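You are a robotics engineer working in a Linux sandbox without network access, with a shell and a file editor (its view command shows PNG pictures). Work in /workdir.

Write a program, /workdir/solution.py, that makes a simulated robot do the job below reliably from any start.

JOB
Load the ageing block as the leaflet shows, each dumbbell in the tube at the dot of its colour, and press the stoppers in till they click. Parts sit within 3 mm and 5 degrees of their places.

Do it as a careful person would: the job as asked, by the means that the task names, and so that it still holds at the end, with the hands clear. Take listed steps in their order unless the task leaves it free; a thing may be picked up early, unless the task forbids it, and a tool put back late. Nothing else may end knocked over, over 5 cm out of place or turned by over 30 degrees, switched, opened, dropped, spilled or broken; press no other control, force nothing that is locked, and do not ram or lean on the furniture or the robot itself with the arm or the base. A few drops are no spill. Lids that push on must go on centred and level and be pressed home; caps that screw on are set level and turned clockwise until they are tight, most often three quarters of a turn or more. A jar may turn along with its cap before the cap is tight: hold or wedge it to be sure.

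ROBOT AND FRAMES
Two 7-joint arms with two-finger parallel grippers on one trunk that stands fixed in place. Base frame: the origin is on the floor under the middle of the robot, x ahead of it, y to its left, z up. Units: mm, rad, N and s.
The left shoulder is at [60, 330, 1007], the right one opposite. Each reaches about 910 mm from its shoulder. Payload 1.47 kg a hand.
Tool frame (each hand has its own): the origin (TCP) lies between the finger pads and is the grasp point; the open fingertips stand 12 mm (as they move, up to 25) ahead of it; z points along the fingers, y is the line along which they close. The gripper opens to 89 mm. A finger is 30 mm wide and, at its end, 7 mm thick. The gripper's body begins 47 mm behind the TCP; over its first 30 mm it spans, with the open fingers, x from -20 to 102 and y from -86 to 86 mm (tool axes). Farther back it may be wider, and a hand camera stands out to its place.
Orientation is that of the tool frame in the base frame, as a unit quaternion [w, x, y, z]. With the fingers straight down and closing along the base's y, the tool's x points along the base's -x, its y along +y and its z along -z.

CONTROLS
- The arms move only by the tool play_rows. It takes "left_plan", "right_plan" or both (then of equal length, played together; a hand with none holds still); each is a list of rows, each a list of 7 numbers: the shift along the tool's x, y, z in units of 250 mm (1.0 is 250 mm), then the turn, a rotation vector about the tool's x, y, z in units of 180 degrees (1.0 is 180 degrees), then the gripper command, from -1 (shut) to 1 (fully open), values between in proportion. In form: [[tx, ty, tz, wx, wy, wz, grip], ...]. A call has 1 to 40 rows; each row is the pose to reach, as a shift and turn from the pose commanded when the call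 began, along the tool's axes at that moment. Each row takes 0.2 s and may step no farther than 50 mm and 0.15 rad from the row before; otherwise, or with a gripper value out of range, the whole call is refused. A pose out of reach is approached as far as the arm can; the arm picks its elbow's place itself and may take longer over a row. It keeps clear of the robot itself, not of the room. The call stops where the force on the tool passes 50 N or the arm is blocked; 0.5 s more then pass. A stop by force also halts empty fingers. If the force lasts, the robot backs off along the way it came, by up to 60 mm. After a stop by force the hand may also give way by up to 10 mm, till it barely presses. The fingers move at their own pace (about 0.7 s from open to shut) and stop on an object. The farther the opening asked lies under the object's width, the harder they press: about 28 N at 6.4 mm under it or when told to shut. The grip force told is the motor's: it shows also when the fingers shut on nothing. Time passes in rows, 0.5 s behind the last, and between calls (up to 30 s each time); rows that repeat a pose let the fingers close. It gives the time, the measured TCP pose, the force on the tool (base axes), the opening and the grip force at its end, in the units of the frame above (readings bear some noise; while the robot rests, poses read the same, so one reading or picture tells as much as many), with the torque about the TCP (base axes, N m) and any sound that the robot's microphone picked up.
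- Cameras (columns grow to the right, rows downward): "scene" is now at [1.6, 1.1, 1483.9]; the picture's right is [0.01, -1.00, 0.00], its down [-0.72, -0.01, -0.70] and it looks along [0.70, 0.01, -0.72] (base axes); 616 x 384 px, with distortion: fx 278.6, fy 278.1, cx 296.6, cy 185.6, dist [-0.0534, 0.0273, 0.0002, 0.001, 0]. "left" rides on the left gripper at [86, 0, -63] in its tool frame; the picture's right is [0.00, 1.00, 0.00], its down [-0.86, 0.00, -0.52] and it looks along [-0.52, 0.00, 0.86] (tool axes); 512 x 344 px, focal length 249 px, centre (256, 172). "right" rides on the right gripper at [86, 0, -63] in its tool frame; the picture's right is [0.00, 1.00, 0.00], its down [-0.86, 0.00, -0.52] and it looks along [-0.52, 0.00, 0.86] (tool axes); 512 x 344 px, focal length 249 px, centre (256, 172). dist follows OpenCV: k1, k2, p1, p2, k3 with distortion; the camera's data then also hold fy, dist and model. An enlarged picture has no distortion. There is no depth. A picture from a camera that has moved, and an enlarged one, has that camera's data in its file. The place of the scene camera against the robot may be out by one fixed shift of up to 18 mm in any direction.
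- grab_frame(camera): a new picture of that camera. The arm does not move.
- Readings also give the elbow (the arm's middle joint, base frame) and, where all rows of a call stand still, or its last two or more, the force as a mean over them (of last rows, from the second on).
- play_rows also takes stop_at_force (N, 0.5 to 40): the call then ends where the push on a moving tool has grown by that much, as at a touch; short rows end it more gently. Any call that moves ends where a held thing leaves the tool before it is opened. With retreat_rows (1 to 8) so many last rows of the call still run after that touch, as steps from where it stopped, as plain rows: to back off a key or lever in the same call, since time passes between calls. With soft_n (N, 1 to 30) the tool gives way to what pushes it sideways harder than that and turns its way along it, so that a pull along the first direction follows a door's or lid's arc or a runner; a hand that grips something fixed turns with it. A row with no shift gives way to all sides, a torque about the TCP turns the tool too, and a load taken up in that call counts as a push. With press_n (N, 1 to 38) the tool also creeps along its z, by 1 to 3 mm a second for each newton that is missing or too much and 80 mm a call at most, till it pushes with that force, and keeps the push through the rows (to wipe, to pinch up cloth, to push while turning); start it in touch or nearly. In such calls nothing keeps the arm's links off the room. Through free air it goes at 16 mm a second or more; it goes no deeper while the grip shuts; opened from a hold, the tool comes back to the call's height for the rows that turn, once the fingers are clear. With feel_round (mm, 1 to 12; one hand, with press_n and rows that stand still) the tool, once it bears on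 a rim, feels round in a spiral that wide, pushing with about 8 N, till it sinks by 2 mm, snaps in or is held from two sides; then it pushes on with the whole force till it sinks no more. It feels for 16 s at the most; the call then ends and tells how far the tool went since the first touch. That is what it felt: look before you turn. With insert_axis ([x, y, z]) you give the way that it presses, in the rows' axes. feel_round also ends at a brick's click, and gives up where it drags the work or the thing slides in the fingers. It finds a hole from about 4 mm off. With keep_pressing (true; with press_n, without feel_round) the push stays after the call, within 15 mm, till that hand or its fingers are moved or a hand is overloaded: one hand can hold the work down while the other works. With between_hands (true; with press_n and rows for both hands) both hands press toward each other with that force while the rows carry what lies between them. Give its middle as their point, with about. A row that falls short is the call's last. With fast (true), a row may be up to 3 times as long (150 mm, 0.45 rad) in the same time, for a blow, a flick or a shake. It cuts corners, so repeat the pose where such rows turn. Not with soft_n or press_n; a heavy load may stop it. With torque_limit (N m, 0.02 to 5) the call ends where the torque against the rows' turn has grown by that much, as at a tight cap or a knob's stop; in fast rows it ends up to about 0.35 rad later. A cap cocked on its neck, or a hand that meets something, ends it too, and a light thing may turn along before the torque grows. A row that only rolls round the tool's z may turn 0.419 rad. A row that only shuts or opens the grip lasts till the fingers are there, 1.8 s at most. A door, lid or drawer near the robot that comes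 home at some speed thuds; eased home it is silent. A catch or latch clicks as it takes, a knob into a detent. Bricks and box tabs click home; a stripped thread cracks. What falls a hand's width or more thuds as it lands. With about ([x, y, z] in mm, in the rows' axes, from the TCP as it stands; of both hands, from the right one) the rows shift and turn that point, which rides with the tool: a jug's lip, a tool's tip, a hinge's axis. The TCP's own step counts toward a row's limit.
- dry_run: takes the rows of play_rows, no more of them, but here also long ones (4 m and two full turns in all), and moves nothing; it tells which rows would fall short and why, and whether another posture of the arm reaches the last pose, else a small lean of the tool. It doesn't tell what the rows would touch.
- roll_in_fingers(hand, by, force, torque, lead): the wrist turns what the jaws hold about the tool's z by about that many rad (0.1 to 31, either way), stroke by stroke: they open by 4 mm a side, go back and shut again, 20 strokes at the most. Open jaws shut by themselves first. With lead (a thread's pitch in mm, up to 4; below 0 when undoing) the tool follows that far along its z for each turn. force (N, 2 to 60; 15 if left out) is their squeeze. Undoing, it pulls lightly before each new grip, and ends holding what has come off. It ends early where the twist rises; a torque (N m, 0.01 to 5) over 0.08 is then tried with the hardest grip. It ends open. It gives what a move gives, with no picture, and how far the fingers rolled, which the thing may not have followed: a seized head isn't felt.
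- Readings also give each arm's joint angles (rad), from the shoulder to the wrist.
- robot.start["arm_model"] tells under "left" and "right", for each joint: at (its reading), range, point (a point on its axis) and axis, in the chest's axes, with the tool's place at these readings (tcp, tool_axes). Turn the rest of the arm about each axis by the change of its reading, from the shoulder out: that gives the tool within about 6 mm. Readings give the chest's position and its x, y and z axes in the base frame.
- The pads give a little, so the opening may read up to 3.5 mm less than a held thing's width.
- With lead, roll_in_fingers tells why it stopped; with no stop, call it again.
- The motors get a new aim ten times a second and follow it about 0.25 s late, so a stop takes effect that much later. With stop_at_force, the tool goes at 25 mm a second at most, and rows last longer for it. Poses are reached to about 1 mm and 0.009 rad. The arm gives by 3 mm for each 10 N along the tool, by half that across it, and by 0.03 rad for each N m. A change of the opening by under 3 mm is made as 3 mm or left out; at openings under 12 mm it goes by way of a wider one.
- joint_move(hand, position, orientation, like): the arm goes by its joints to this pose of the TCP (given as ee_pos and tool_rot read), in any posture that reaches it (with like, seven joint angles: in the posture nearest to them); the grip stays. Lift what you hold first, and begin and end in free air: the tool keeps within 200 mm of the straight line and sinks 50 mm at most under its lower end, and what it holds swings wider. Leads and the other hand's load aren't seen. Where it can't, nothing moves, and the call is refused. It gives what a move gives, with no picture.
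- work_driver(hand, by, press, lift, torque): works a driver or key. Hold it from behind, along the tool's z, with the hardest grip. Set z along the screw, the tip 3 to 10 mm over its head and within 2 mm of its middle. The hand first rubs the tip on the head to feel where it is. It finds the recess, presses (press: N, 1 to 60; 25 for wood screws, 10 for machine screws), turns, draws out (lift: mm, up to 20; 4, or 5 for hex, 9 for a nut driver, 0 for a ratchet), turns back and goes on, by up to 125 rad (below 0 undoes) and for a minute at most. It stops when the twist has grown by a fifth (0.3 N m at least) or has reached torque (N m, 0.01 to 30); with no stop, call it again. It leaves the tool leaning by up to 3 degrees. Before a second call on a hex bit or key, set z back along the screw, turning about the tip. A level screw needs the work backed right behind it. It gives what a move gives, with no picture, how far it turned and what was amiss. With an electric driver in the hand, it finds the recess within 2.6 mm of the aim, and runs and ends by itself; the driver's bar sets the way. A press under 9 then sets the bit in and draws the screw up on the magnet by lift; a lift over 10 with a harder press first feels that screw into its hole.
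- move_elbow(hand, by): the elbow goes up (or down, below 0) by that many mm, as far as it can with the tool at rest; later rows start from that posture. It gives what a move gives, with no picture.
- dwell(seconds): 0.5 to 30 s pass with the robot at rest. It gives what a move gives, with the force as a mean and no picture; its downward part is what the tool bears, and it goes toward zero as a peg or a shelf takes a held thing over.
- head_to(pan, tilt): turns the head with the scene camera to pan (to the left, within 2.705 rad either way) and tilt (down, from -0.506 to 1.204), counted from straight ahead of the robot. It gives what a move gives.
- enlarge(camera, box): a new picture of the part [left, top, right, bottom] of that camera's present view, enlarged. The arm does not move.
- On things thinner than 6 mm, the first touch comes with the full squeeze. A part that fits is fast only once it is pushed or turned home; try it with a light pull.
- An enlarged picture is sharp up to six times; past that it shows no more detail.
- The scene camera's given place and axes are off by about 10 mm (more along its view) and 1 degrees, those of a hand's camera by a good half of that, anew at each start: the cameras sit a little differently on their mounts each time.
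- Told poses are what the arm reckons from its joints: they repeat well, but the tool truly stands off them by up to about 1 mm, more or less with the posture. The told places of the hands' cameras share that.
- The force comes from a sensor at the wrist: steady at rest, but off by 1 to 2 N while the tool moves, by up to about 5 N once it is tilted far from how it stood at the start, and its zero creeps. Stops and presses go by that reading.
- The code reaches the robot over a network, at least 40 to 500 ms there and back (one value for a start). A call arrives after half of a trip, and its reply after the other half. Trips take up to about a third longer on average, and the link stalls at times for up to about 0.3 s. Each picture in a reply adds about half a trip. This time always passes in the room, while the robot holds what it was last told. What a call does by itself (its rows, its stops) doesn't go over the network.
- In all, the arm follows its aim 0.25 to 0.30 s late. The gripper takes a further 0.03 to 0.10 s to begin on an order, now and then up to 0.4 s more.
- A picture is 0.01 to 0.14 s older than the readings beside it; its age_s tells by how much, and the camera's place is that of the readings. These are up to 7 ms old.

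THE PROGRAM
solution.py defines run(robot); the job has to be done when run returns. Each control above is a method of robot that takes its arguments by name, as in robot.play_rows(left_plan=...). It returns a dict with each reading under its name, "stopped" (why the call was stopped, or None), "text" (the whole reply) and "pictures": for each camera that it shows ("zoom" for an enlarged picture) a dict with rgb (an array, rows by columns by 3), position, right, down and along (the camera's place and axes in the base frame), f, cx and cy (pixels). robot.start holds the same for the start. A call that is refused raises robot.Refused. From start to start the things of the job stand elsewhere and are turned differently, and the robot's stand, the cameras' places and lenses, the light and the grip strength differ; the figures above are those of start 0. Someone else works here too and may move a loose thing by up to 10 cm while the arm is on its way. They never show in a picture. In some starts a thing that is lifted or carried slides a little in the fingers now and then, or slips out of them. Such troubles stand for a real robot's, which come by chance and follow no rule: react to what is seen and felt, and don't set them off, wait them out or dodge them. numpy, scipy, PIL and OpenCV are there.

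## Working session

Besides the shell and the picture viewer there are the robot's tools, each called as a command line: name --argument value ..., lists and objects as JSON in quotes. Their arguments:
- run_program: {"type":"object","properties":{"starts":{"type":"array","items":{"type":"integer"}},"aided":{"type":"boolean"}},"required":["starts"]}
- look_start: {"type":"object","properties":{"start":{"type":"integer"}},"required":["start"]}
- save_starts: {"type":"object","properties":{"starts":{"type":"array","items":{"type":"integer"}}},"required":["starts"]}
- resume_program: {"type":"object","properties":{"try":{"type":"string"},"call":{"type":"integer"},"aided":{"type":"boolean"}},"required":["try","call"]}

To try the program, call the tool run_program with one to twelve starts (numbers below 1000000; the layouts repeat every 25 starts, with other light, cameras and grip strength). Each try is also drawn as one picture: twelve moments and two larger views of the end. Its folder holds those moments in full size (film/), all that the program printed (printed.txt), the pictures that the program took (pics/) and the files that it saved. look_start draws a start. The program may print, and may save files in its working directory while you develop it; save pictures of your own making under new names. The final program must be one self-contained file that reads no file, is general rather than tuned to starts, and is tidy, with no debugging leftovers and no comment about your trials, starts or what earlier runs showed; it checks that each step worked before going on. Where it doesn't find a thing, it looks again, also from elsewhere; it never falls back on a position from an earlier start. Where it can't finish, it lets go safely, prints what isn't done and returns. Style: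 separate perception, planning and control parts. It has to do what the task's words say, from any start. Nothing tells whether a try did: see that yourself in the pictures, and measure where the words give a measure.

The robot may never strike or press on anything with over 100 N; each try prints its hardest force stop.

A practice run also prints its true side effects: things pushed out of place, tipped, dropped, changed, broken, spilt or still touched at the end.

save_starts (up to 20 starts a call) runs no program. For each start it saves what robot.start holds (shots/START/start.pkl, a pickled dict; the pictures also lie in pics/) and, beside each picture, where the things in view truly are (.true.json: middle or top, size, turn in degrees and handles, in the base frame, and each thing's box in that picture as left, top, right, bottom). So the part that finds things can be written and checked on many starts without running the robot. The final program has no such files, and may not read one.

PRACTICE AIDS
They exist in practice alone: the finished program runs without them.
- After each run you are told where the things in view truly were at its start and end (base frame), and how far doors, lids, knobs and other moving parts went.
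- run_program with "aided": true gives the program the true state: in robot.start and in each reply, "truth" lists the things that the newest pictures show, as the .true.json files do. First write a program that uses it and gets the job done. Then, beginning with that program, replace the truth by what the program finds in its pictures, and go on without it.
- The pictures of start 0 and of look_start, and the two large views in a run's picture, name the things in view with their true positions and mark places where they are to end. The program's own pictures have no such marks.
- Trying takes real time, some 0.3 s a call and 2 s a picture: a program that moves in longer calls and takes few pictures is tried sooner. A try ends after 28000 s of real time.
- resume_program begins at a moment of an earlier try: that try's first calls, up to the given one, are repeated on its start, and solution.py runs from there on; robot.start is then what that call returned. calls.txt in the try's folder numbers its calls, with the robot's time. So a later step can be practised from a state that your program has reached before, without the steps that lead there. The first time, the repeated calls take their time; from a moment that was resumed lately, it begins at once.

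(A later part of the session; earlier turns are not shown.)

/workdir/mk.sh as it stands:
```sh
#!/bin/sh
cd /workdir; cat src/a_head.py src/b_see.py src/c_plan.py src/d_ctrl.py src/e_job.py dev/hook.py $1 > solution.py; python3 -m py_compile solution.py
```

```bash
cd /workdir; sed -n 1,300p src/e_job.py
```

```text
class Surveyor:
    """Looks with the hands' cameras and keeps the layout up to date."""

    def __init__(self, arms, layout):
        self.arms, self.layout = arms, layout

    def use(self, side):
        """One arm works at a time."""
        for arm in self.arms.values():
            if arm.side != side:
                arm.park()
        if self.arms[side].rests_at is PARKED[side]:
            self.arms[side].get_ready()
        return self.arms[side]

    def look_down(self, target, distance, swing=0.0, plumb=False):
        """Brings the camera that gets there best over a target."""
        views = {side: plan_view(side, target, distance, self.layout.obstacles(), swing, plumb) for side in SIDES}
        side = min(SIDES, key=lambda side: views[side][1] + flat_distance(target, SHOULDERS[side]) / 1000)
        arm, pose = self.use(side), views[side][0]
        if not arm.travel(pose):
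            arm.get_ready()
            arm.travel(pose)
        arm.rest_force()
        return arm

    def survey(self):
        for arm in self.arms.values():
            arm.unwind(PARKED[arm.side])
            arm.park()
        self.find_block()
        bench = np.mean([self.calibrate(side) for side in SIDES])
        block = self.layout.places["block"]
        block[2] = bench
        for name, usual in (("tray", -1), ("rack", 1)):
            self.find(name, [np.array([WORK_SPOT[0], block[1] + usual * y, bench]) for y in (280, 170, 420, -280)])

    def find_block(self):
        """A first, rough place of the block, and with it the height of the bench."""
        for side, y in (("left", 110), ("right", -110), ("left", 300), ("right", -300)):
            arm = self.use(side)
            arm.move(Pose(np.array([WORK_SPOT[0] - 50, y, 1200]), tool_axes(-0.3 * np.sign(y), PLUMB_VIEW)))
            view = arm.look()
            place, score = max((search(view, FIXTURES["block"], WORK_SPOT + [0, y, z], 260, 3, ALL_ROUND)
                                for z in (-20, 0, 20)), key=lambda found: found[1])
            log('block', place, score)
            if score > 0.65:
                self.layout.places["block"] = place
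                return
        raise Setback("the block wasn't found")

    def calibrate(self, side):
        """Finds how a hand's camera sits on its mount, from views of the block; gives the height of the bench."""
        for _ in range(ATTEMPTS):
            arm, block, views, places = self.use(side), self.layout.places["block"], [], []
            for pose in plan_calibration(side, block[:3] + BLOCK_TOP * UP, self.layout.obstacles()):
                arm.move(pose)
                arm.rest_force()
                view = arm.look()
                rough = search(view, FIXTURES["block"], block[:3], 35, 2, block[3] + np.radians(np.arange(-6, 7, 2)))[0]
                place, share = refine(view, BLOCK_FACE, rough, free=(0, 1, 2, 3))
                if share > 0.6:
                    views.append(view)
                    places.append(place)
            arm.park()
            if len(views) >= 6:
                correction, block, misfit = calibrate(views, places)
                log('cal', side, len(views), correction[:3], correction[3:] * 1e3, block, '%.2f' % misfit)
                if misfit < 0.25:
                    arm.correction, self.layout.places["block"] = correction, block
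                    return block[2]
            self.find_block()
        raise Setback("the cameras couldn't be set right")

    def find(self, name, spots):
        """Seeks a fixture from over each spot in turn and measures it from straight above; gives that view."""
        for spot in spots:
            for _ in range(3):
                view = self.look_down(spot + BLOCK_TOP * UP, 280).look()
                place = see_fixture(view, name, spot)
                if place is None:
                    break
                if flat_distance(place[:3], spot) < 40:
                    self.layout.places[name] = place
                    return view
                spot = place[:3]
        raise Setback(f"the {name} wasn't found")

    def find_again(self, name):
        known = self.layout.places[name][:3]
        return self.find(name, [known + shift for shift in ([0, 0, 0], [0, 100, 0], [0, -100, 0], [-70, 0, 0])])

    def pair_colours(self):
        """For each hole the slot of the dumbbell that has its dot's colour."""
        view = self.find_again("rack")
        tabs = [view.colour(in_base(self.layout.places["rack"], row(np.linspace(-4, 4, 9), 0) + top))
                for (kind, _), top in self.layout.stock.items() if kind is DUMBBELL]
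        view = self.find_again("block")
        middles = in_base(self.layout.places["block"], DOTS + BLOCK_TOP * UP)
        dots = [view.colour(rings(4, middle).points) for middle in middles]
        log('colours', match_colours(dots, tabs), *np.round(dots), *np.round(tabs))
        return match_colours(dots, tabs)

    def follow(self, arm, name):
        """Measures a fixture from where the hand is, so that the hand's own errors drop out; False if it is hidden."""
        known = self.layout.places[name]
        place = follow_fixture(arm.look(), name, known)
        if place is None:
            return False
        self.layout.places[name] = place
        if np.linalg.norm((place - known) * [1, 1, 0, 100]) > 10:
            raise Setback(f"the {name} has moved")
        return True

    def locate(self, arm, kind, top, yaw=0.0):
        return see_part(arm.look_closely(top, kind.width + 40), kind, top, 6, yaw)

    def look_into_tube(self, seat):
        """How far the dumbbell's top and its foot are off its seat, or None."""
        for swing in (0.0, 0.6):
            arm = self.look_down(self.layout.seat_top(DUMBBELL, seat), 190, swing, plumb=True)
            self.follow(arm, "block")
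            middle = self.layout.seat_top(DUMBBELL, seat)
            seen = see_dumbbell(arm.look_closely(middle, 45), middle)
            if seen:
                return seen
        return None

    def off_centre(self, kind, name, spot):
        """From straight above: how far a part's top is off a spot on a fixture, or None if it isn't there."""
        arm = self.look_down(in_base(self.layout.places[name], spot), 170, plumb=True)
        self.follow(arm, name)
        top = in_base(self.layout.places[name], spot)
        seen = self.locate(arm, kind, top)
        return None if seen is None else seen - top

    def off_seat(self, kind, seat):
        return self.off_centre(kind, "block", kind.seats[seat] + kind.seated_top * UP)

    def is_seated(self, kind, seat):
        return (self.look_into_tube(seat) if kind is DUMBBELL else self.off_seat(kind, seat)) is not None

    def mouth_offset(self, kind, seat):
        """Tubes have play in the block, so the mouth that takes a stopper or a pipe is off the seat's middle."""
        offset = self.off_seat({STOPPER: TUBE, VENT: STOPPER}[kind], seat) if kind in (STOPPER, VENT) else None
        log('  mouth', offset)
        return np.zeros(3) if offset is None else offset

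    def slant(self, kind):
        """Where a part's lower end is against its top. The thermometer leans in its slot, and stays so when held."""
        if kind is not THERMOMETER:
            return np.zeros(3)
        offset = self.off_centre(kind, kind.board, kind.slots[0] + kind.stock_top * UP)
        log('  slant', offset)
        return np.zeros(3) if offset is None else -1.6 * offset / max(np.linalg.norm(offset) / 2, 1)

    def find_part(self, kind, slot):
        """Seeks a part in its slot and then all round it, on its board and on the bench."""
        self.find_again(kind.board)
        board, known = self.layout.places[kind.board], self.layout.stock_top(kind, slot)
        others = [self.layout.stock_top(*part) for part in self.layout.stock if part[0] is kind and part[1] != slot]
        others += [self.layout.seat_top(*part) for part in self.layout.loaded if part[0] is kind]
        for shift in ([0, 0, 0], [0, 80, 0], [0, -80, 0], [-70, 0, 0], [60, 0, 0]):
            arm = self.look_down(known + shift, 230)
            top = self.locate(arm, kind, known, board[3])
            if top is None:
                view = arm.look()
                top = see_part(view, kind, known, 130, board[3], others)
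                if top is not None:
                    on_board = (abs((top - board[:3]) @ turn(board[3] * UP))[:2] < BOARD_SIZE / 2).all()
                    height = self.layout.bench + (kind.stock_top if on_board else kind.length)
                    sight = (top - view.position) * (height - view.position[2]) / (top - view.position)[2]
                    top = self.locate(arm, kind, view.position + sight, board[3])
            if top is not None:
                self.layout.note_stock(kind, slot, top)
                return True
        return False


class Handling:
    """What one hand does with one part."""

    def __init__(self, surveyor, grasp, kind, slot):
        self.surveyor, self.layout, self.arm = surveyor, surveyor.layout, surveyor.use(grasp.side)
        self.grasp, self.kind, self.slot = grasp, kind, slot

    def holds(self):
        width = self.grasp.width
        return self.arm.grip < width and max(width - 3, 1.5) < self.arm.opening < width + 1.5

    def check_hold(self):
        if not self.holds():
            raise Setback("it isn't in the fingers")

    @property
    def source(self):
        return self.layout.stock_top(self.kind, self.slot)

    def visit_board(self):
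        self.arm.swing_to(backed_off(self.grasp.raised(self.source, TAKE), CLEAR_HEIGHT))
        self.surveyor.follow(self.arm, self.kind.board)

    def approach(self, goal):
        """Goes over the part; False if the arm couldn't take it from there to the goal."""
        arm, grasp = self.arm, self.grasp
        arm.get_ready()
        start, end = grasp.raised(self.source, TAKE), grasp.raised(goal, LEAVE)
        entry = backed_off(start, CLEAR_HEIGHT)
        route = [grasp.pose(self.source, TAKE), start, swing_between(start, end), end,
                 grasp.pose(goal + grasp.fall * UP, LEAVE), end]
        if not arm.can_follow(swing_between(arm.pose, entry), entry, start, *route):
            log('  dry run failed')
            return False
        self.visit_board()
        arm.grip = grasp.width + SPARE_TO_TAKE
        arm.go(grasp.raised(self.source, TAKE), grasp.pose(self.source + (grasp.depth + 22) * UP, TAKE))
        return arm.can_follow(*route)

    def pick(self):
        arm, grasp, kind = self.arm, self.grasp, self.kind
        top = self.surveyor.locate(arm, kind, self.source, self.layout.places[kind.board][3])
        if top is None:
            raise Setback("it isn't where it was")
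        self.layout.note_stock(kind, self.slot, top)
        arm.settle(grasp.pose(top + (grasp.depth + 4) * UP, TAKE))
        if arm.feel_down(grasp.pose(top, TAKE), 5, step=2.5) > 2.5:
            raise Setback("the fingers met something")
        arm.settle(grasp.pose(top, TAKE))
        arm.set_grip(grasp.width - 4 if kind is STOPPER else max(grasp.width - 7, 0))
        self.check_hold()
        arm.go(self.over(top, TAKE, kind.holder_top), step=4)
        arm.go(grasp.raised(top, TAKE), step=20)
        self.check_hold()

    def foot_offset(self, slant):
        """Where the held part's lower end is against where it would be if the part hung straight.

        A dumbbell that hangs by its edges is centred by the pads and can only swing ahead or back.
        """
        arm, grasp = self.arm, self.grasp
        if self.kind is DUMBBELL and grasp.width == DUMBBELL.width:
            foot = arm.pose.position - grasp.positions(DUMBBELL.length * UP, arm.pose.heading)
            seen, forward = see_foot(arm.look_closely(foot, 30), foot, arm.pose.heading), level(arm.pose.heading)
            if seen is not None:
                return 0.7 * ((seen - foot) @ forward) * forward
        return turn((grasp.headings[LEAVE] - grasp.headings[TAKE]) * UP) @ slant

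    def bring(self, top, stage, mouth):
        """Carries the part over a place and sinks till its lower end is a little above the mouth there."""
        self.arm.swing_to(self.grasp.raised(top, stage), step=30)
        if not self.arm.move(self.over(top, stage, mouth), step=8, stop_at_force=6):
            raise Setback("something is in the way")
        self.check_hold()

    def over(self, top, stage, mouth):
        return self.grasp.pose(np.r_[top[:2], self.layout.bench + mouth + self.kind.length + self.grasp.depth], stage)

    def sight_block(self, top, mouth):
        """Measures the block from over the goal or, where the hand hides it there, from a little farther back."""
        grasp, heading = self.grasp, self.grasp.headings[LEAVE]
        if self.surveyor.follow(self.arm, "block"):
            return
        obstacles = self.layout.obstacles(without=(self.source, top))
        for behind in top - np.outer((60, 120), level(heading)):
            if (way_is_clear(replace(grasp, headings=(heading, heading)), self.kind, top, behind, obstacles)
                    and self.arm.can_follow(grasp.raised(top, LEAVE), grasp.raised(behind, LEAVE))):
                self.rise()
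                self.arm.go(grasp.raised(behind, LEAVE), step=20)
                log('  stepped back')
                if self.surveyor.follow(self.arm, "block"):
                    break
        if flat_distance(self.arm.pose.position, grasp.raised(top, LEAVE).position) > 20:
            self.bring(top, LEAVE, mouth)

    def insert(self, top, stage, mouth):
        """Lowers the part home; where it lands on the rim, it tries all round."""
        arm, grasp = self.arm, self.grasp
        for offset in [np.zeros(3)] + [radius * level(k * np.pi / 3) for radius in (1, 2.2, 3.5) for k in range(6)]:
            arm.settle(self.over(top + offset, stage, mouth))
            short = arm.sink(grasp.pose(top + offset, stage))
            log('  insert', offset, '%.1f' % short, arm.force)
            self.check_hold()
            if short < min(grasp.depth, self.layout.bench + mouth + self.kind.length - top[2]) - 2:
                return
        raise Setback("it didn't go in")

    def release(self):
        self.arm.set_grip(max(self.grasp.width + SPARE_TO_LEAVE, 12.5))
        self.arm.go(self.arm.pose.shifted((self.grasp.depth + 15) * UP), step=8)

    def let_go(self, top):
        """Leaves the part in its seat. One that has still to fall is let go from rest, so that it falls straight."""
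        if self.grasp.fall:
            self.arm.settle(self.grasp.pose(top, LEAVE))
            self.arm.rest_force()
        self.release()

    def press(self, top, most):
```

```bash
cd /workdir; sed -n 300,561p src/e_job.py; cat dev/hook.py
```

```text
    def press(self, top, most):
        """Presses a stopper down with the corners of the fingertips; tells whether it clicked.

        The arm yields sideways under load. That would rock the tube and the dumbbell in it, so it is taken out.
        """
        arm, axes = self.arm, self.grasp.pose(top, LEAVE).axes
        corner = np.array([-PAD_HALF_WIDTH, 0, finger_length(PRESS_OPENING)])
        arm.set_grip(PRESS_OPENING)
        arm.settle(Pose(top + 4 * UP - axes @ corner, axes))
        zero, start = arm.rest_force(), arm.pose.point(corner)
        sent, shift, loads, drifts = np.zeros(3), -5 * UP, [], []
        for _ in range(20):
            arm.creep(shift)
            sent, force, moved = sent + shift, arm.force - zero, arm.pose.point(corner) - start
            clicked = "snap" in arm.text
            if clicked or force[2] > most or moved[2] < -11:
                break
            loads.append(force[2])
            drifts.append(moved - sent - SIDE_GIVE * force)
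            shift = (plan_counter_shift(loads, drifts, force[2] + 3.3) - sent) * FLAT - 3 * UP
        log('  press', clicked, force)
        arm.creep(moved[2] * UP - sent, 3 * UP)
        arm.go(arm.pose.shifted(22 * UP))
        arm.set_grip(self.grasp.width + SPARE_TO_LEAVE)
        return clicked

    def draw_upright(self, top, way):
        """Sets the held pipe's end lightly on a leaning dumbbell's top and draws that top along the way."""
        arm = self.arm
        for inward in (2.0, 3.5):
            contact = top + inward * unit(way) + self.kind.length * UP
            arm.settle(self.over(contact, LEAVE, DUMBBELL.mouth))
            if arm.feel_down(self.grasp.pose(contact + 4 * UP, LEAVE), 3, step=2.5) < 12:
                break
        else:
            raise Setback("the pipe didn't get into the tube")
        zero = arm.rest_force()
        for _ in range(12):
            arm.play([arm.pose.shifted(-0.8 * UP)] * 3)
            if arm.force[2] - zero[2] > 2.2:
                break
        log('  touch', arm.pose.position - self.grasp.pose(contact, 1).position, arm.force - zero)
        self.dbg('touch')
        arm.play([arm.pose.shifted(way * min(k / 14, 1)) for k in range(1, 18)])
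        log('  drawn', way, arm.pose.position - self.grasp.pose(contact, 1).position, arm.force - zero)
        self.dbg('drawn')
        arm.go(arm.pose.shifted(5 * UP), step=0.7)
        self.dbg('lifted')
        arm.go(self.over(contact + way, LEAVE, DUMBBELL.mouth), step=4)

    def lever_tube(self, mouth, way):
        """Tips a tube along the way with the held pipe. Over the rim of its hole, its foot then slides back."""
        arm, inside = self.arm, self.grasp.pose(mouth + (self.kind.length - 10) * UP, LEAVE)
        if arm.feel_down(inside, 3, step=2.5) > 3:
            raise Setback("the pipe didn't get into the tube")
        arm.go(inside.shifted(7 * way), step=2)
        arm.move(inside.shifted(15 * way), step=0.4, stop_at_force=4)
        log('  levered', (arm.pose.position - inside.position) @ way, arm.force, arm.stopped)
        self.dbg('levered')
        arm.go(inside.shifted(5 * way), step=0.3)
        self.dbg('eased')

    def put_back(self):
        """Returns the part to where it was taken from, as deep as it will go."""
        with suppress(Setback):
            self.arm.swing_to(self.grasp.raised(self.source, TAKE), step=30)
            self.visit_board()
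        with suppress(Setback):
            self.bring(self.source, TAKE, self.kind.holder_top)
        with suppress(Setback):
            self.insert(self.source, TAKE, self.kind.holder_top)
        self.release()

    def rise(self):
        height = self.grasp.raised(np.zeros(3), TAKE).position[2]
        if self.arm.pose.position[2] < height - 2:
            self.arm.move(self.arm.pose.at_height(height), step=20)

    def finish(self):
        """Leaves the hand empty and clear of everything."""
        if self.holds():
            self.rise()
            self.put_back()
        elif self.arm.grip < self.grasp.width:
            self.arm.set_grip(max(self.arm.opening, self.grasp.width) + SPARE_TO_LEAVE)
        self.rise()


class Job:
    """Loads the block step by step."""

    def __init__(self, robot):
        self.arms = {side: Arm(robot, side) for side in SIDES}
        self.layout = Layout()
        self.surveyor = Surveyor(self.arms, self.layout)
        self.dumbbell_slots = []
        self.hand, self.tried = None, []
        self.shifted, self.standing, self.clicked = set(), set(), set()

    def slots(self, kind):
        return [slot for other, slot in self.layout.stock if other is kind]

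    @contextmanager
    def holding(self, kind, slots, goal):
        """Picks a part, in a new way if one has failed before; whatever happens then, the hand ends empty and clear."""
        options = [(grasp, slot) for slot in slots for grasp in plan_grasps(self.layout, kind, slot, goal)]
        for _ in range(min(len(options), 20)):
            options.sort(key=lambda option: option[0].cost + 15 * self.tried.count(option[0].style))
            grasp, slot = options.pop(0)
            self.tried.append(grasp.style)
            log(kind.name, slot, f"{grasp.side} t{np.degrees(grasp.tilt):.0f} h{np.degrees(grasp.headings[0]):.0f}>{np.degrees(grasp.headings[1]):.0f} c{grasp.cost:.0f} w{grasp.width} z{grasp.height:.0f} f{grasp.fall}")
            self.hand = Handling(self.surveyor, grasp, kind, slot)
            try:
                if self.hand.approach(goal):
                    self.hand.pick()
                    yield self.hand
                    return
            finally:
                self.hand.finish()
        self.hand = None
        raise Setback("there is none within reach")

    def transfer(self, kind, seat):
        """One attempt at taking a part from its slot to its seat."""
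        slots = [slot for slot in self.slots(kind) if kind is not DUMBBELL or slot == self.dumbbell_slots[seat]]
        aside, slant = self.surveyor.mouth_offset(kind, seat), self.surveyor.slant(kind)
        with self.holding(kind, slots, self.layout.seat_top(kind, seat)) as hand:
            hand.bring(self.layout.seat_top(kind, seat) + aside, LEAVE, kind.mouth)
            hand.sight_block(self.layout.seat_top(kind, seat) + aside, kind.mouth)
            top = self.layout.seat_top(kind, seat) + aside
            aim = top + hand.grasp.fall * UP - hand.foot_offset(slant)
            hand.insert(aim, LEAVE, kind.mouth)
            hand.let_go(aim)
            if kind is STOPPER:
                self.press_home(seat, top)
            if kind is not DUMBBELL:
                seen = self.surveyor.locate(hand.arm, kind, top)
                if seen is None or flat_distance(seen, top) > 4:
                    raise Setback("the hand's camera doesn't show it in its seat")
        if kind is DUMBBELL and not self.surveyor.is_seated(kind, seat):
            raise Setback("it isn't seen in its tube")

    def load(self, kind, seat):
        """Brings one part into its seat; after a setback it looks at how things stand and tries again."""
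        self.tried = []
        for _ in range(ATTEMPTS):
            self.hand = None
            try:
                self.transfer(kind, seat)
                break
            except Setback as why:
                log('!! SETBACK', kind.name, seat, why)
                print(f"Setback with {kind.name} {seat + 1}: {why}. Looking again.")
            self.surveyor.find_again("block")
            if self.hand and self.surveyor.is_seated(kind, seat):
                break
            if self.hand and not self.surveyor.find_part(kind, self.hand.slot):
                del self.layout.stock[kind, self.hand.slot]
        else:
            raise Setback("all attempts failed")
        del self.layout.stock[kind, self.hand.slot]
        self.layout.loaded.add((kind, seat))

    def press_home(self, seat, top):
        if any(self.hand.press(top, most) for most in (30, 36, 40)):
            self.clicked.add(seat)

    def press_again(self, seat):
        """Goes back to a stopper that sits in its tube's mouth but hasn't been heard to click."""
        top = self.layout.seat_top(STOPPER, seat) + self.surveyor.mouth_offset(VENT, seat)
        arm = self.surveyor.use(self.hand.grasp.side)
        if arm.travel(self.hand.grasp.pose(top + 30 * UP, LEAVE)):
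            self.press_home(seat, top)
            self.hand.rise()

    @contextmanager
    def pipe_over(self, seat, aside):
        """Holds a vent pipe over a tube, to serve as a tool; it goes back to its slot afterwards."""
        goal = self.layout.seat_top(DUMBBELL, seat) + VENT.length * UP
        with self.holding(VENT, self.slots(VENT), goal) as hand:
            hand.bring(goal + aside, LEAVE, DUMBBELL.mouth)
            hand.sight_block(goal + aside, DUMBBELL.mouth)
            yield hand

    def right_dumbbell(self, seat, top, foot):
        """Draws a leaning dumbbell's top over its foot."""
        lean = unit(top - foot)
        way = (np.clip(foot @ lean, -6, 5) - top @ lean) * lean
        with self.pipe_over(seat, top) as hand:
            hand.draw_upright(self.layout.seat_top(DUMBBELL, seat) + top, way)

    def centre_dumbbell(self, seat, offset):
        """Brings a dumbbell nearer to its place by shifting its tube within the play of the hole."""
        self.shifted.add(seat)
        with self.pipe_over(seat, np.zeros(3)) as hand:
            hand.lever_tube(self.layout.seat_top(TUBE, seat), unit(offset))

    def stand_up(self, seat):
        """Looks down a tube and puts the dumbbell right if need be; tells whether it then stands in the middle.

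        While it falls back the same way, it is drawn a little farther past its foot each time.
        """
        beyond, self.tried = None, []
        for attempts_left in range(2 * ATTEMPTS, -1, -1):
            with logged():
                seen = self.surveyor.look_into_tube(seat)
                if seen is None:
                    return False
                top, foot = seen
                if flat_distance(top, foot) > 1:
                    lean = unit(top - foot)
                    beyond = lean * (0 if beyond is None else np.clip(beyond @ lean - 1.2, -2.4, 2.4))
                    if attempts_left:
                        self.right_dumbbell(seat, top, foot + beyond)
                elif flat_distance(top, 0) > TOLERANCE - 1 and seat not in self.shifted and attempts_left > 2:
                    self.centre_dumbbell(seat, top)
                else:
                    return flat_distance(top, 0) < TOLERANCE
        return False

    def step(self, kind, seat):
        """One part of the leaflet's list. A dumbbell is checked once more before its tube is shut."""
        if kind is STOPPER and self.stand_up(seat):
            self.standing.add(seat)
        self.load(kind, seat)
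        if kind is DUMBBELL:
            self.stand_up(seat)
        if kind is STOPPER and seat not in self.clicked:
            self.press_again(seat)

    def run(self):
        self.surveyor.survey()
        self.dumbbell_slots = self.surveyor.pair_colours()
        order = plan_order(self.layout)
        if order != KINDS:
            print("The thermometer goes in before its turn: later on the hand couldn't get at its hole.")
        for kind in order:
            for seat in plan_seats(self.layout, kind):
                try:
                    self.step(kind, seat)
                except Setback as why:
                    print(f"Giving up {kind.name} {seat + 1}: {why}.")

    def wind_up(self):
        """Takes the hands clear and tells what isn't done."""
        for arm in self.arms.values():
            arm.park()
        shut = [seat for seat in range(len(HOLES)) if (STOPPER, seat) in self.layout.loaded]
        flaws = [f"{kind.name} {seat + 1} isn't loaded"
                 for kind in KINDS for seat in range(len(kind.seats)) if (kind, seat) not in self.layout.loaded]
        flaws += [f"dumbbell {seat + 1} wasn't seen upright and centred" for seat in shut if seat not in self.standing]
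        flaws += [f"stopper {seat + 1} didn't click" for seat in shut if seat not in self.clicked]
        print(f"Not done: {'; '.join(flaws)}." if flaws else "The block is loaded.")


def run(robot):
    job = Job(robot)
    try:
        job.run()
    except (Setback, robot.Refused) as why:
        print(f"Can't go on: {why}.")
    job.wind_up()

# ---- dev instrumentation (truth only used for logging)
import pickle,time,traceback,zlib
np.set_printoptions(precision=2,suppress=True,linewidth=220)
_logf=open('log.txt','w');RES=[];G={'truth':[],'clock':0,'job':None,'snaps':[]}
def log(*a): _logf.write('%6.1f '%G['clock']+' '.join(map(str,a))+'\n');_logf.flush()
NAMES={TUBE:'ageing tube',DUMBBELL:'small dumbbell',STOPPER:'stopper',VENT:'vent pipe',THERMOMETER:'dial thermometer'}
def near(kind,X):
    t=[t for t in G['truth'] if t['name']==NAMES[kind]]
    return min(t,key=lambda t:np.linalg.norm(np.array(t['centre'])-X)) if t else None
_note=Arm.note
def note(s,reply):
    _note(s,reply);G['truth']=reply.get('truth') or G['truth'];G['clock']=reply['clock'];s.q=reply[s.side+'_joint angles']
    h=[l for l in s.text.split('\n') if 'heard' in l]
    if h and 'snap' not in h[0]: log('   HEARD',h);RES.append('heard')
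    if s.stopped and 'as was asked' not in s.stopped: log('   STOPPED',s.stopped,s.pose.position,s.q)
    if 'out of reach' in s.text: log('   SHORT',s.pose.position,s.q)
Arm.note=note
class Spy:
    def __init__(s,r): s._r=r
    def __getattr__(s,n):
        f=getattr(s._r,n)
        if n not in('grab_frame','enlarge'): return f
        def g(**k):
            reply=f(**k);a=G['job'].arms[k['camera']];G['truth']=reply.get('truth') or G['truth']
            for p in reply['pictures'].values():
                q=dict(p);q['rgb']=cv2.imencode('.png',p['rgb'])[1]
                G['snaps'].append(dict(clock=G['clock'],pic=q,side=a.side,corr=a.correction,truth=G['truth'],pose=(a.pose.position,a.pose.axes),w=a.opening,places={k:v.copy() for k,v in G['job'].layout.places.items()},tag=G.get('tag','')))
            return reply
        return g
def held(h,tag):
    arm,g,kind=h.arm,h.grasp,h.kind
    a,u=grip_offset(g.width,g.depth,g.tilt);c=arm.pose.position-a*level(arm.pose.heading)-(u+kind.length/2)*UP;t=near(kind,c)
    if t:
        d=np.array(t['centre'])-c
        if np.linalg.norm(d)<45:
            log('  held',tag,d,t['tilt'],'w',arm.opening)
            if 4.5<np.linalg.norm(d) or t['tilt']>3: RES.append('slid(%s%.0f/%d)'%(kind.name[:4],d[2],t['tilt']))
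def wrap(cls,name,before=None,after=None):
    f=getattr(cls,name)
    def g(s,*a,**k):
        old=G.get('tag','');G['tag']=old+'/'+name+''.join(':'+x.name[:4] for x in a if isinstance(x,Kind) and name=='load')
        try:
            if before: before(s,*a)
            r=f(s,*a,**k)
            if after: after(s,r,*a)
            return r
        finally: G['tag']=old
    setattr(cls,name,g)
def state(kind,seat):
    L=G['job'].layout;c=L.seat_top(kind,seat)-kind.length/2*UP;t=near(kind,c)
    if t and np.linalg.norm(t['centre']-c)<24: return np.array(t['centre'])-c,t['tilt'],round(wrapped(t['yaw']-np.degrees(L.places['block'][3]),180))
def placed(s,r,kind,seat):
    st=state(kind,seat);log('  placed',kind.name,seat,st)
    if kind in (STOPPER,VENT):
        d=state(DUMBBELL,seat)
        if d and d[1]>3: RES.append('LEANS%d'%seat)
def looked(s,r,seat):
    st=state(DUMBBELL,seat);log('  looked',seat,r,'TRUE',st)
    if 'stand_up' in G['tag']: RES.append(('?' if r is None else 'L' if (r[1]-r[0]).any() else 'U')+('%d'%st[1] if st else ''))
def dbg(h,tag):
    if tag in('levered','eased'): h.arm.look()
    for k in (DUMBBELL,TUBE):
        t=near(k,h.arm.pose.position)
        if t: log('    ',tag,k.name,t['centre'],t['tilt'],t['yaw'])
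Handling.dbg=dbg
_log=log
def log(*a):
    _log(*a)
    if a[0]=='  stepped back': RES.append('back')
    if str(a[0]).startswith('  insert') and np.any(a[1]): RES.append('ring')
    if str(a[0]).startswith('!!'): RES.append('SB(%s)'%' '.join(map(str,a[1:]))[:40])
wrap(Handling,'insert',before=lambda s,*a:held(s,'insert'));wrap(Job,'load',after=placed);wrap(Surveyor,'look_into_tube',after=looked)
wrap(Job,'stand_up');wrap(Handling,'approach',after=lambda s,r,*a:r or RES.append('dry'));wrap(Handling,'foot_offset');wrap(Handling,'pick');wrap(Handling,'put_back')
for n in ('follow','locate','find','calibrate','find_part'): wrap(Surveyor,n)
_run=run;_init=Job.__init__
def init(s,r): _init(s,r);G['job']=s
Job.__init__=init
def closing(robot):
    job=G['job'];L=job.layout;b=L.places['block'];mid=in_base(b,np.array([-23,8,70.]));G['tag']='closing';opts=[]
    for y in (150,300,450,600):
        for side,sg in zip(SIDES,(1,-1)):
            p=np.array([400.,sg*y,1080.]);h=np.arctan2(*(mid-p)[1::-1]);opts.append((abs(abs(wrapped(h-b[3],np.pi))-0.75),side,Pose(p,tool_axes(h,np.radians(76)))))
    for c,side,pose in sorted(opts,key=lambda o:o[0]):
        arm=job.surveyor.use(side)
        arm.get_ready()
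        if arm.can_follow(pose):
            arm.move(pose);arm.rest_force();arm.look()
            for k in range(4): arm.look_closely(L.seat_top(DUMBBELL,k)-10*UP,70)
            arm.park();break
    G['truth']=robot.grab_frame(camera='scene').get('truth') or []
    RES.append('END%s'%[(lambda st:st and (st[1],round(float(np.hypot(*st[0][:2])))))(state(DUMBBELL,k)) for k in range(4)])
def run(robot):
    try:
        _run(Spy(robot));closing(robot)
    except Exception as e: log(traceback.format_exc());print('EXC',repr(e)[:80])
    pickle.dump(G['snaps'],open('snaps.pkl','wb'))
    print(*RES,'t=%.0f'%G['clock'])
@contextmanager
def logged():
    try: yield
    except Setback as why: log('!! SETBACK stand',why)
```

```bash
cd /workdir; ./mk.sh; cat dev/x12.py; cat dev/x10.py | head -40; cat dev/inspect_end.py; cat dev/lib.py
```

```text
# dev: from four dropped dumbbells on: tube shifts, stoppers, pipes
import os
exec(open('/workdir/dev/x10.py').read().split('VARIANTS')[0])
def run(robot):
    job,n=restore(robot,2);L=job.layout;R=turn(L.places['block'][3]*UP)
    def rims(tag):
        o=[job.surveyor.off_seat(TUBE if (STOPPER,k) not in L.loaded else STOPPER,k) for k in range(4)]
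        print(tag,*['None' if x is None else '(%.1f,%.1f)'%tuple((x@R)[:2]) for x in o])
    try:
        rims('before')
        for k in range(4): print(k,job.stand_up(k),end='; ')
        rims('shifted')
        for k in plan_seats(L,STOPPER): job.step(STOPPER,k)
        rims('stoppered')
    except Exception as e: log(traceback.format_exc());print('EXC',repr(e)[:80])
    pickle.dump(G['snaps'],open('snaps.pkl','wb'));print(*RES,job.shifted,job.standing,'t=%.0f'%G['clock'])
# dev: four drops with one of several ways of letting go
import os,random,json
def restore(robot,n_kinds=1):
    n=int(os.getcwd().split('start')[-1]);ST=pickle.load(open('/workdir/dev/states.pkl','rb'))[n]
    job=Job(Spy(robot));L=job.layout
    L.places={k:np.array(v) for k,v in ST['places'].items()}
    for s,c in ST['corr'].items(): job.arms[s].correction=np.array(c)
    for k in KINDS[:n_kinds]:
        for i in range(4): L.loaded.add((k,i));del L.stock[k,i]
    job.dumbbell_slots=[2,0,3,1]
    return job,n
VARIANTS=json.load(open('/workdir/dev/variants.json'))
def run(robot):
    job,n=restore(robot);L=job.layout;rnd=random.SystemRandom();out=[]
    order=[VARIANTS[k%len(VARIANTS)] for k in range(4)];rnd.shuffle(order)
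    for seat,V in zip(plan_seats(L,DUMBBELL),order):
        depth,gap=V['depth'],V['gap']+rnd.uniform(0,V.get('jit',.4))
        object.__setattr__(DUMBBELL,'grip_depths',(depth,));object.__setattr__(DUMBBELL,'falls',(21.5+depth+gap,))
        job.tried=[];kind=DUMBBELL;slot=job.dumbbell_slots[seat]
        try:
            with job.holding(kind,[slot],L.seat_top(kind,seat)) as hand:
                arm=hand.arm
                hand.bring(L.seat_top(kind,seat),LEAVE,kind.mouth+5);hand.sight_block(L.seat_top(kind,seat),kind.mouth+5)
                fo=hand.foot_offset(np.zeros(3));aim=L.seat_top(kind,seat)+hand.grasp.fall*UP-fo
                arm.settle(hand.over(aim,LEAVE,kind.mouth+5));arm.move(hand.grasp.pose(aim+6*UP,LEAVE),step=5,stop_at_force=4)
                short=arm.feel_down(hand.grasp.pose(aim,LEAVE),2)
                if short>.8 or arm.stopped: aim=aim+(short+.7)*UP
                arm.settle(hand.grasp.pose(aim,LEAVE));F=arm.rest_force();arm.look_closely(aim-37*UP,60);h=near(kind,aim);P=arm.pose
                arm.set_grip(max(hand.grasp.width+V.get('open',4),V.get('least',12.5)));arm.rest_force();arm.go(arm.pose.shifted((depth+15)*UP),step=8)
            del L.stock[kind,slot];L.loaded.add((kind,seat))
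            a=job.surveyor.look_down(L.seat_top(kind,seat),190,0,plumb=True);job.surveyor.follow(a,'block');mid=L.seat_top(kind,seat)
            v=a.look_closely(mid,45);seen=see_dumbbell(v,mid);rim=see_part(v,TUBE,L.seat_top(TUBE,seat),6);t=near(kind,mid)
            R=turn(L.places['block'][3]*UP)
            r=dict(n=n,run=os.getcwd()[-12:],V=V['name'],seat=seat,w=hand.grasp.width,tilt=round(np.degrees(hand.grasp.tilt)),fall=aim[2]-mid[2],short=short,F=F.tolist(),fo=(fo@R)[:2].tolist(),
                   held=((h['centre']-mid)@R)[:2].tolist(),heldz=h['centre'][2],heldtilt=h['tilt'],true=((t['centre']-mid)@R)[:2].tolist(),lean=t['tilt'],yaw=wrapped(t['yaw']-np.degrees(L.places['block'][3]),180),
                   top=seen and (seen[0]@R)[:2].tolist(),foot=seen and (seen[1]@R)[:2].tolist(),rim=None if rim is None else ((rim-mid)@R)[:2].tolist())
            open('/workdir/dev/drops.jsonl','a').write(json.dumps(r)+'\n');out.append('%s:%.1f/%d'%(V['name'],r['true'][0],r['lean']))
        except Exception as e: log(traceback.format_exc());out.append('EXC'+repr(e)[:40])
    print(*out)
    if os.path.exists('/workdir/dev/keep'): pickle.dump(G['snaps'],open('snaps.pkl','wb'))
# dev: resumed at the end of a try; reports the true offsets (mm, block axes) and tilts of every part
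def run(robot):
    job=Job(Spy(robot));L=job.layout;seen={}
    def take():
        for t in G['truth']: seen[t['name'],tuple(t['centre'])]=t
    G['truth']=robot.grab_frame(camera='scene')['truth'];take()
    B=[t for t in G['truth'] if t['name']=='ageing block'][0]
    L.places['block']=b=np.array([*B['centre'][:2],830,np.radians(B['yaw'])]);L.stock={};L.loaded={(k,s) for k in KINDS for s in range(len(k.seats))}
    mid=in_base(b,np.array([-23,8,70.]));opts=[]
    for y in (150,300,450,600):
        for side,sg in zip(SIDES,(1,-1)):
            p=np.array([400.,sg*y,1080.]);h=np.arctan2(*(mid-p)[1::-1]);opts.append((abs(abs(wrapped(h-b[3],np.pi))-0.9),side,Pose(p,tool_axes(h,np.radians(76)))))
    for c,side,pose in sorted(opts,key=lambda o:o[0]):
        arm=job.surveyor.use(side);arm.get_ready()
        if not arm.can_follow(pose): continue
        arm.move(pose);arm.rest_force();arm.look();take()
        for k in range(4): arm.look_closely(L.seat_top(DUMBBELL,k)-10*UP,70);take()
        arm.park()
        if sum(n=='small dumbbell' for n,_ in seen)>=4: break
    for kind in KINDS:
        o=[]
        for s in range(len(kind.seats)):
            c=L.seat_top(kind,s)-kind.length/2*UP;T=[t for (n,p),t in seen.items() if n==NAMES[kind] and np.linalg.norm(p-c)<20]
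            if not T: o.append('?');continue
            e=(T[-1]['centre']-c)@turn(b[3]*UP)
            o.append('(%.1f,%.1f)/%d'%(*e[:2],T[-1]['tilt']) if kind is DUMBBELL else '%.1f/%d'%(np.linalg.norm(e),T[-1]['tilt']))
        print(kind.name,*o,end='; ')
    pickle.dump(G['snaps'],open('snaps.pkl','wb'))
import pickle,glob,sys,time
for f in ('a_head','b_see','c_plan'): exec(open(f'/workdir/src/{f}.py').read())
np.set_printoptions(precision=2,suppress=True,linewidth=220)
def log(*a): pass
def load(d): return pickle.load(open(d+'/data.pkl','rb'))
def tr(T,n): return sorted([t for t in T if t['name']==n and t['centre'][1]<620],key=lambda t:-t['centre'][1])
def draw(view,shape,sc=2,col=(0,255,0),im=None):
    if im is None: im=cv2.resize(view.rgb[...,::-1].astype('u1'),None,fx=sc,fy=sc,interpolation=cv2.INTER_CUBIC)
    for p in view.project(shape.points): cv2.circle(im,tuple(int(round(v)) for v in (p+.5)*sc-.5),1 if sc>1 else 0,col,-1)
    return im
def sheet(ims,cols,name='pics/s.png'):
    ims=list(ims)
    while len(ims)%cols: ims.append(ims[0]*0)
    cv2.imwrite('/workdir/'+name,np.vstack([np.hstack(ims[i:i+cols]) for i in range(0,len(ims),cols)]))
def snaps(d):
    S=pickle.load(open(d+'/snaps.pkl','rb'))
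    for s in S: s['pic']['rgb']=cv2.imdecode(s['pic']['rgb'],1)
    return S
def view(s): return View(s['pic'],s['corr'])
def img(s,sc=1):
    im=cv2.resize(np.ascontiguousarray(s['pic']['rgb'][...,::-1]),None,fx=sc,fy=sc,interpolation=cv2.INTER_AREA if sc<1 else cv2.INTER_CUBIC)
    cv2.putText(im,'%.0f %s'%(s['clock'],s['tag'][-32:]),(4,16),0,.5,(0,255,255),1);return im
```

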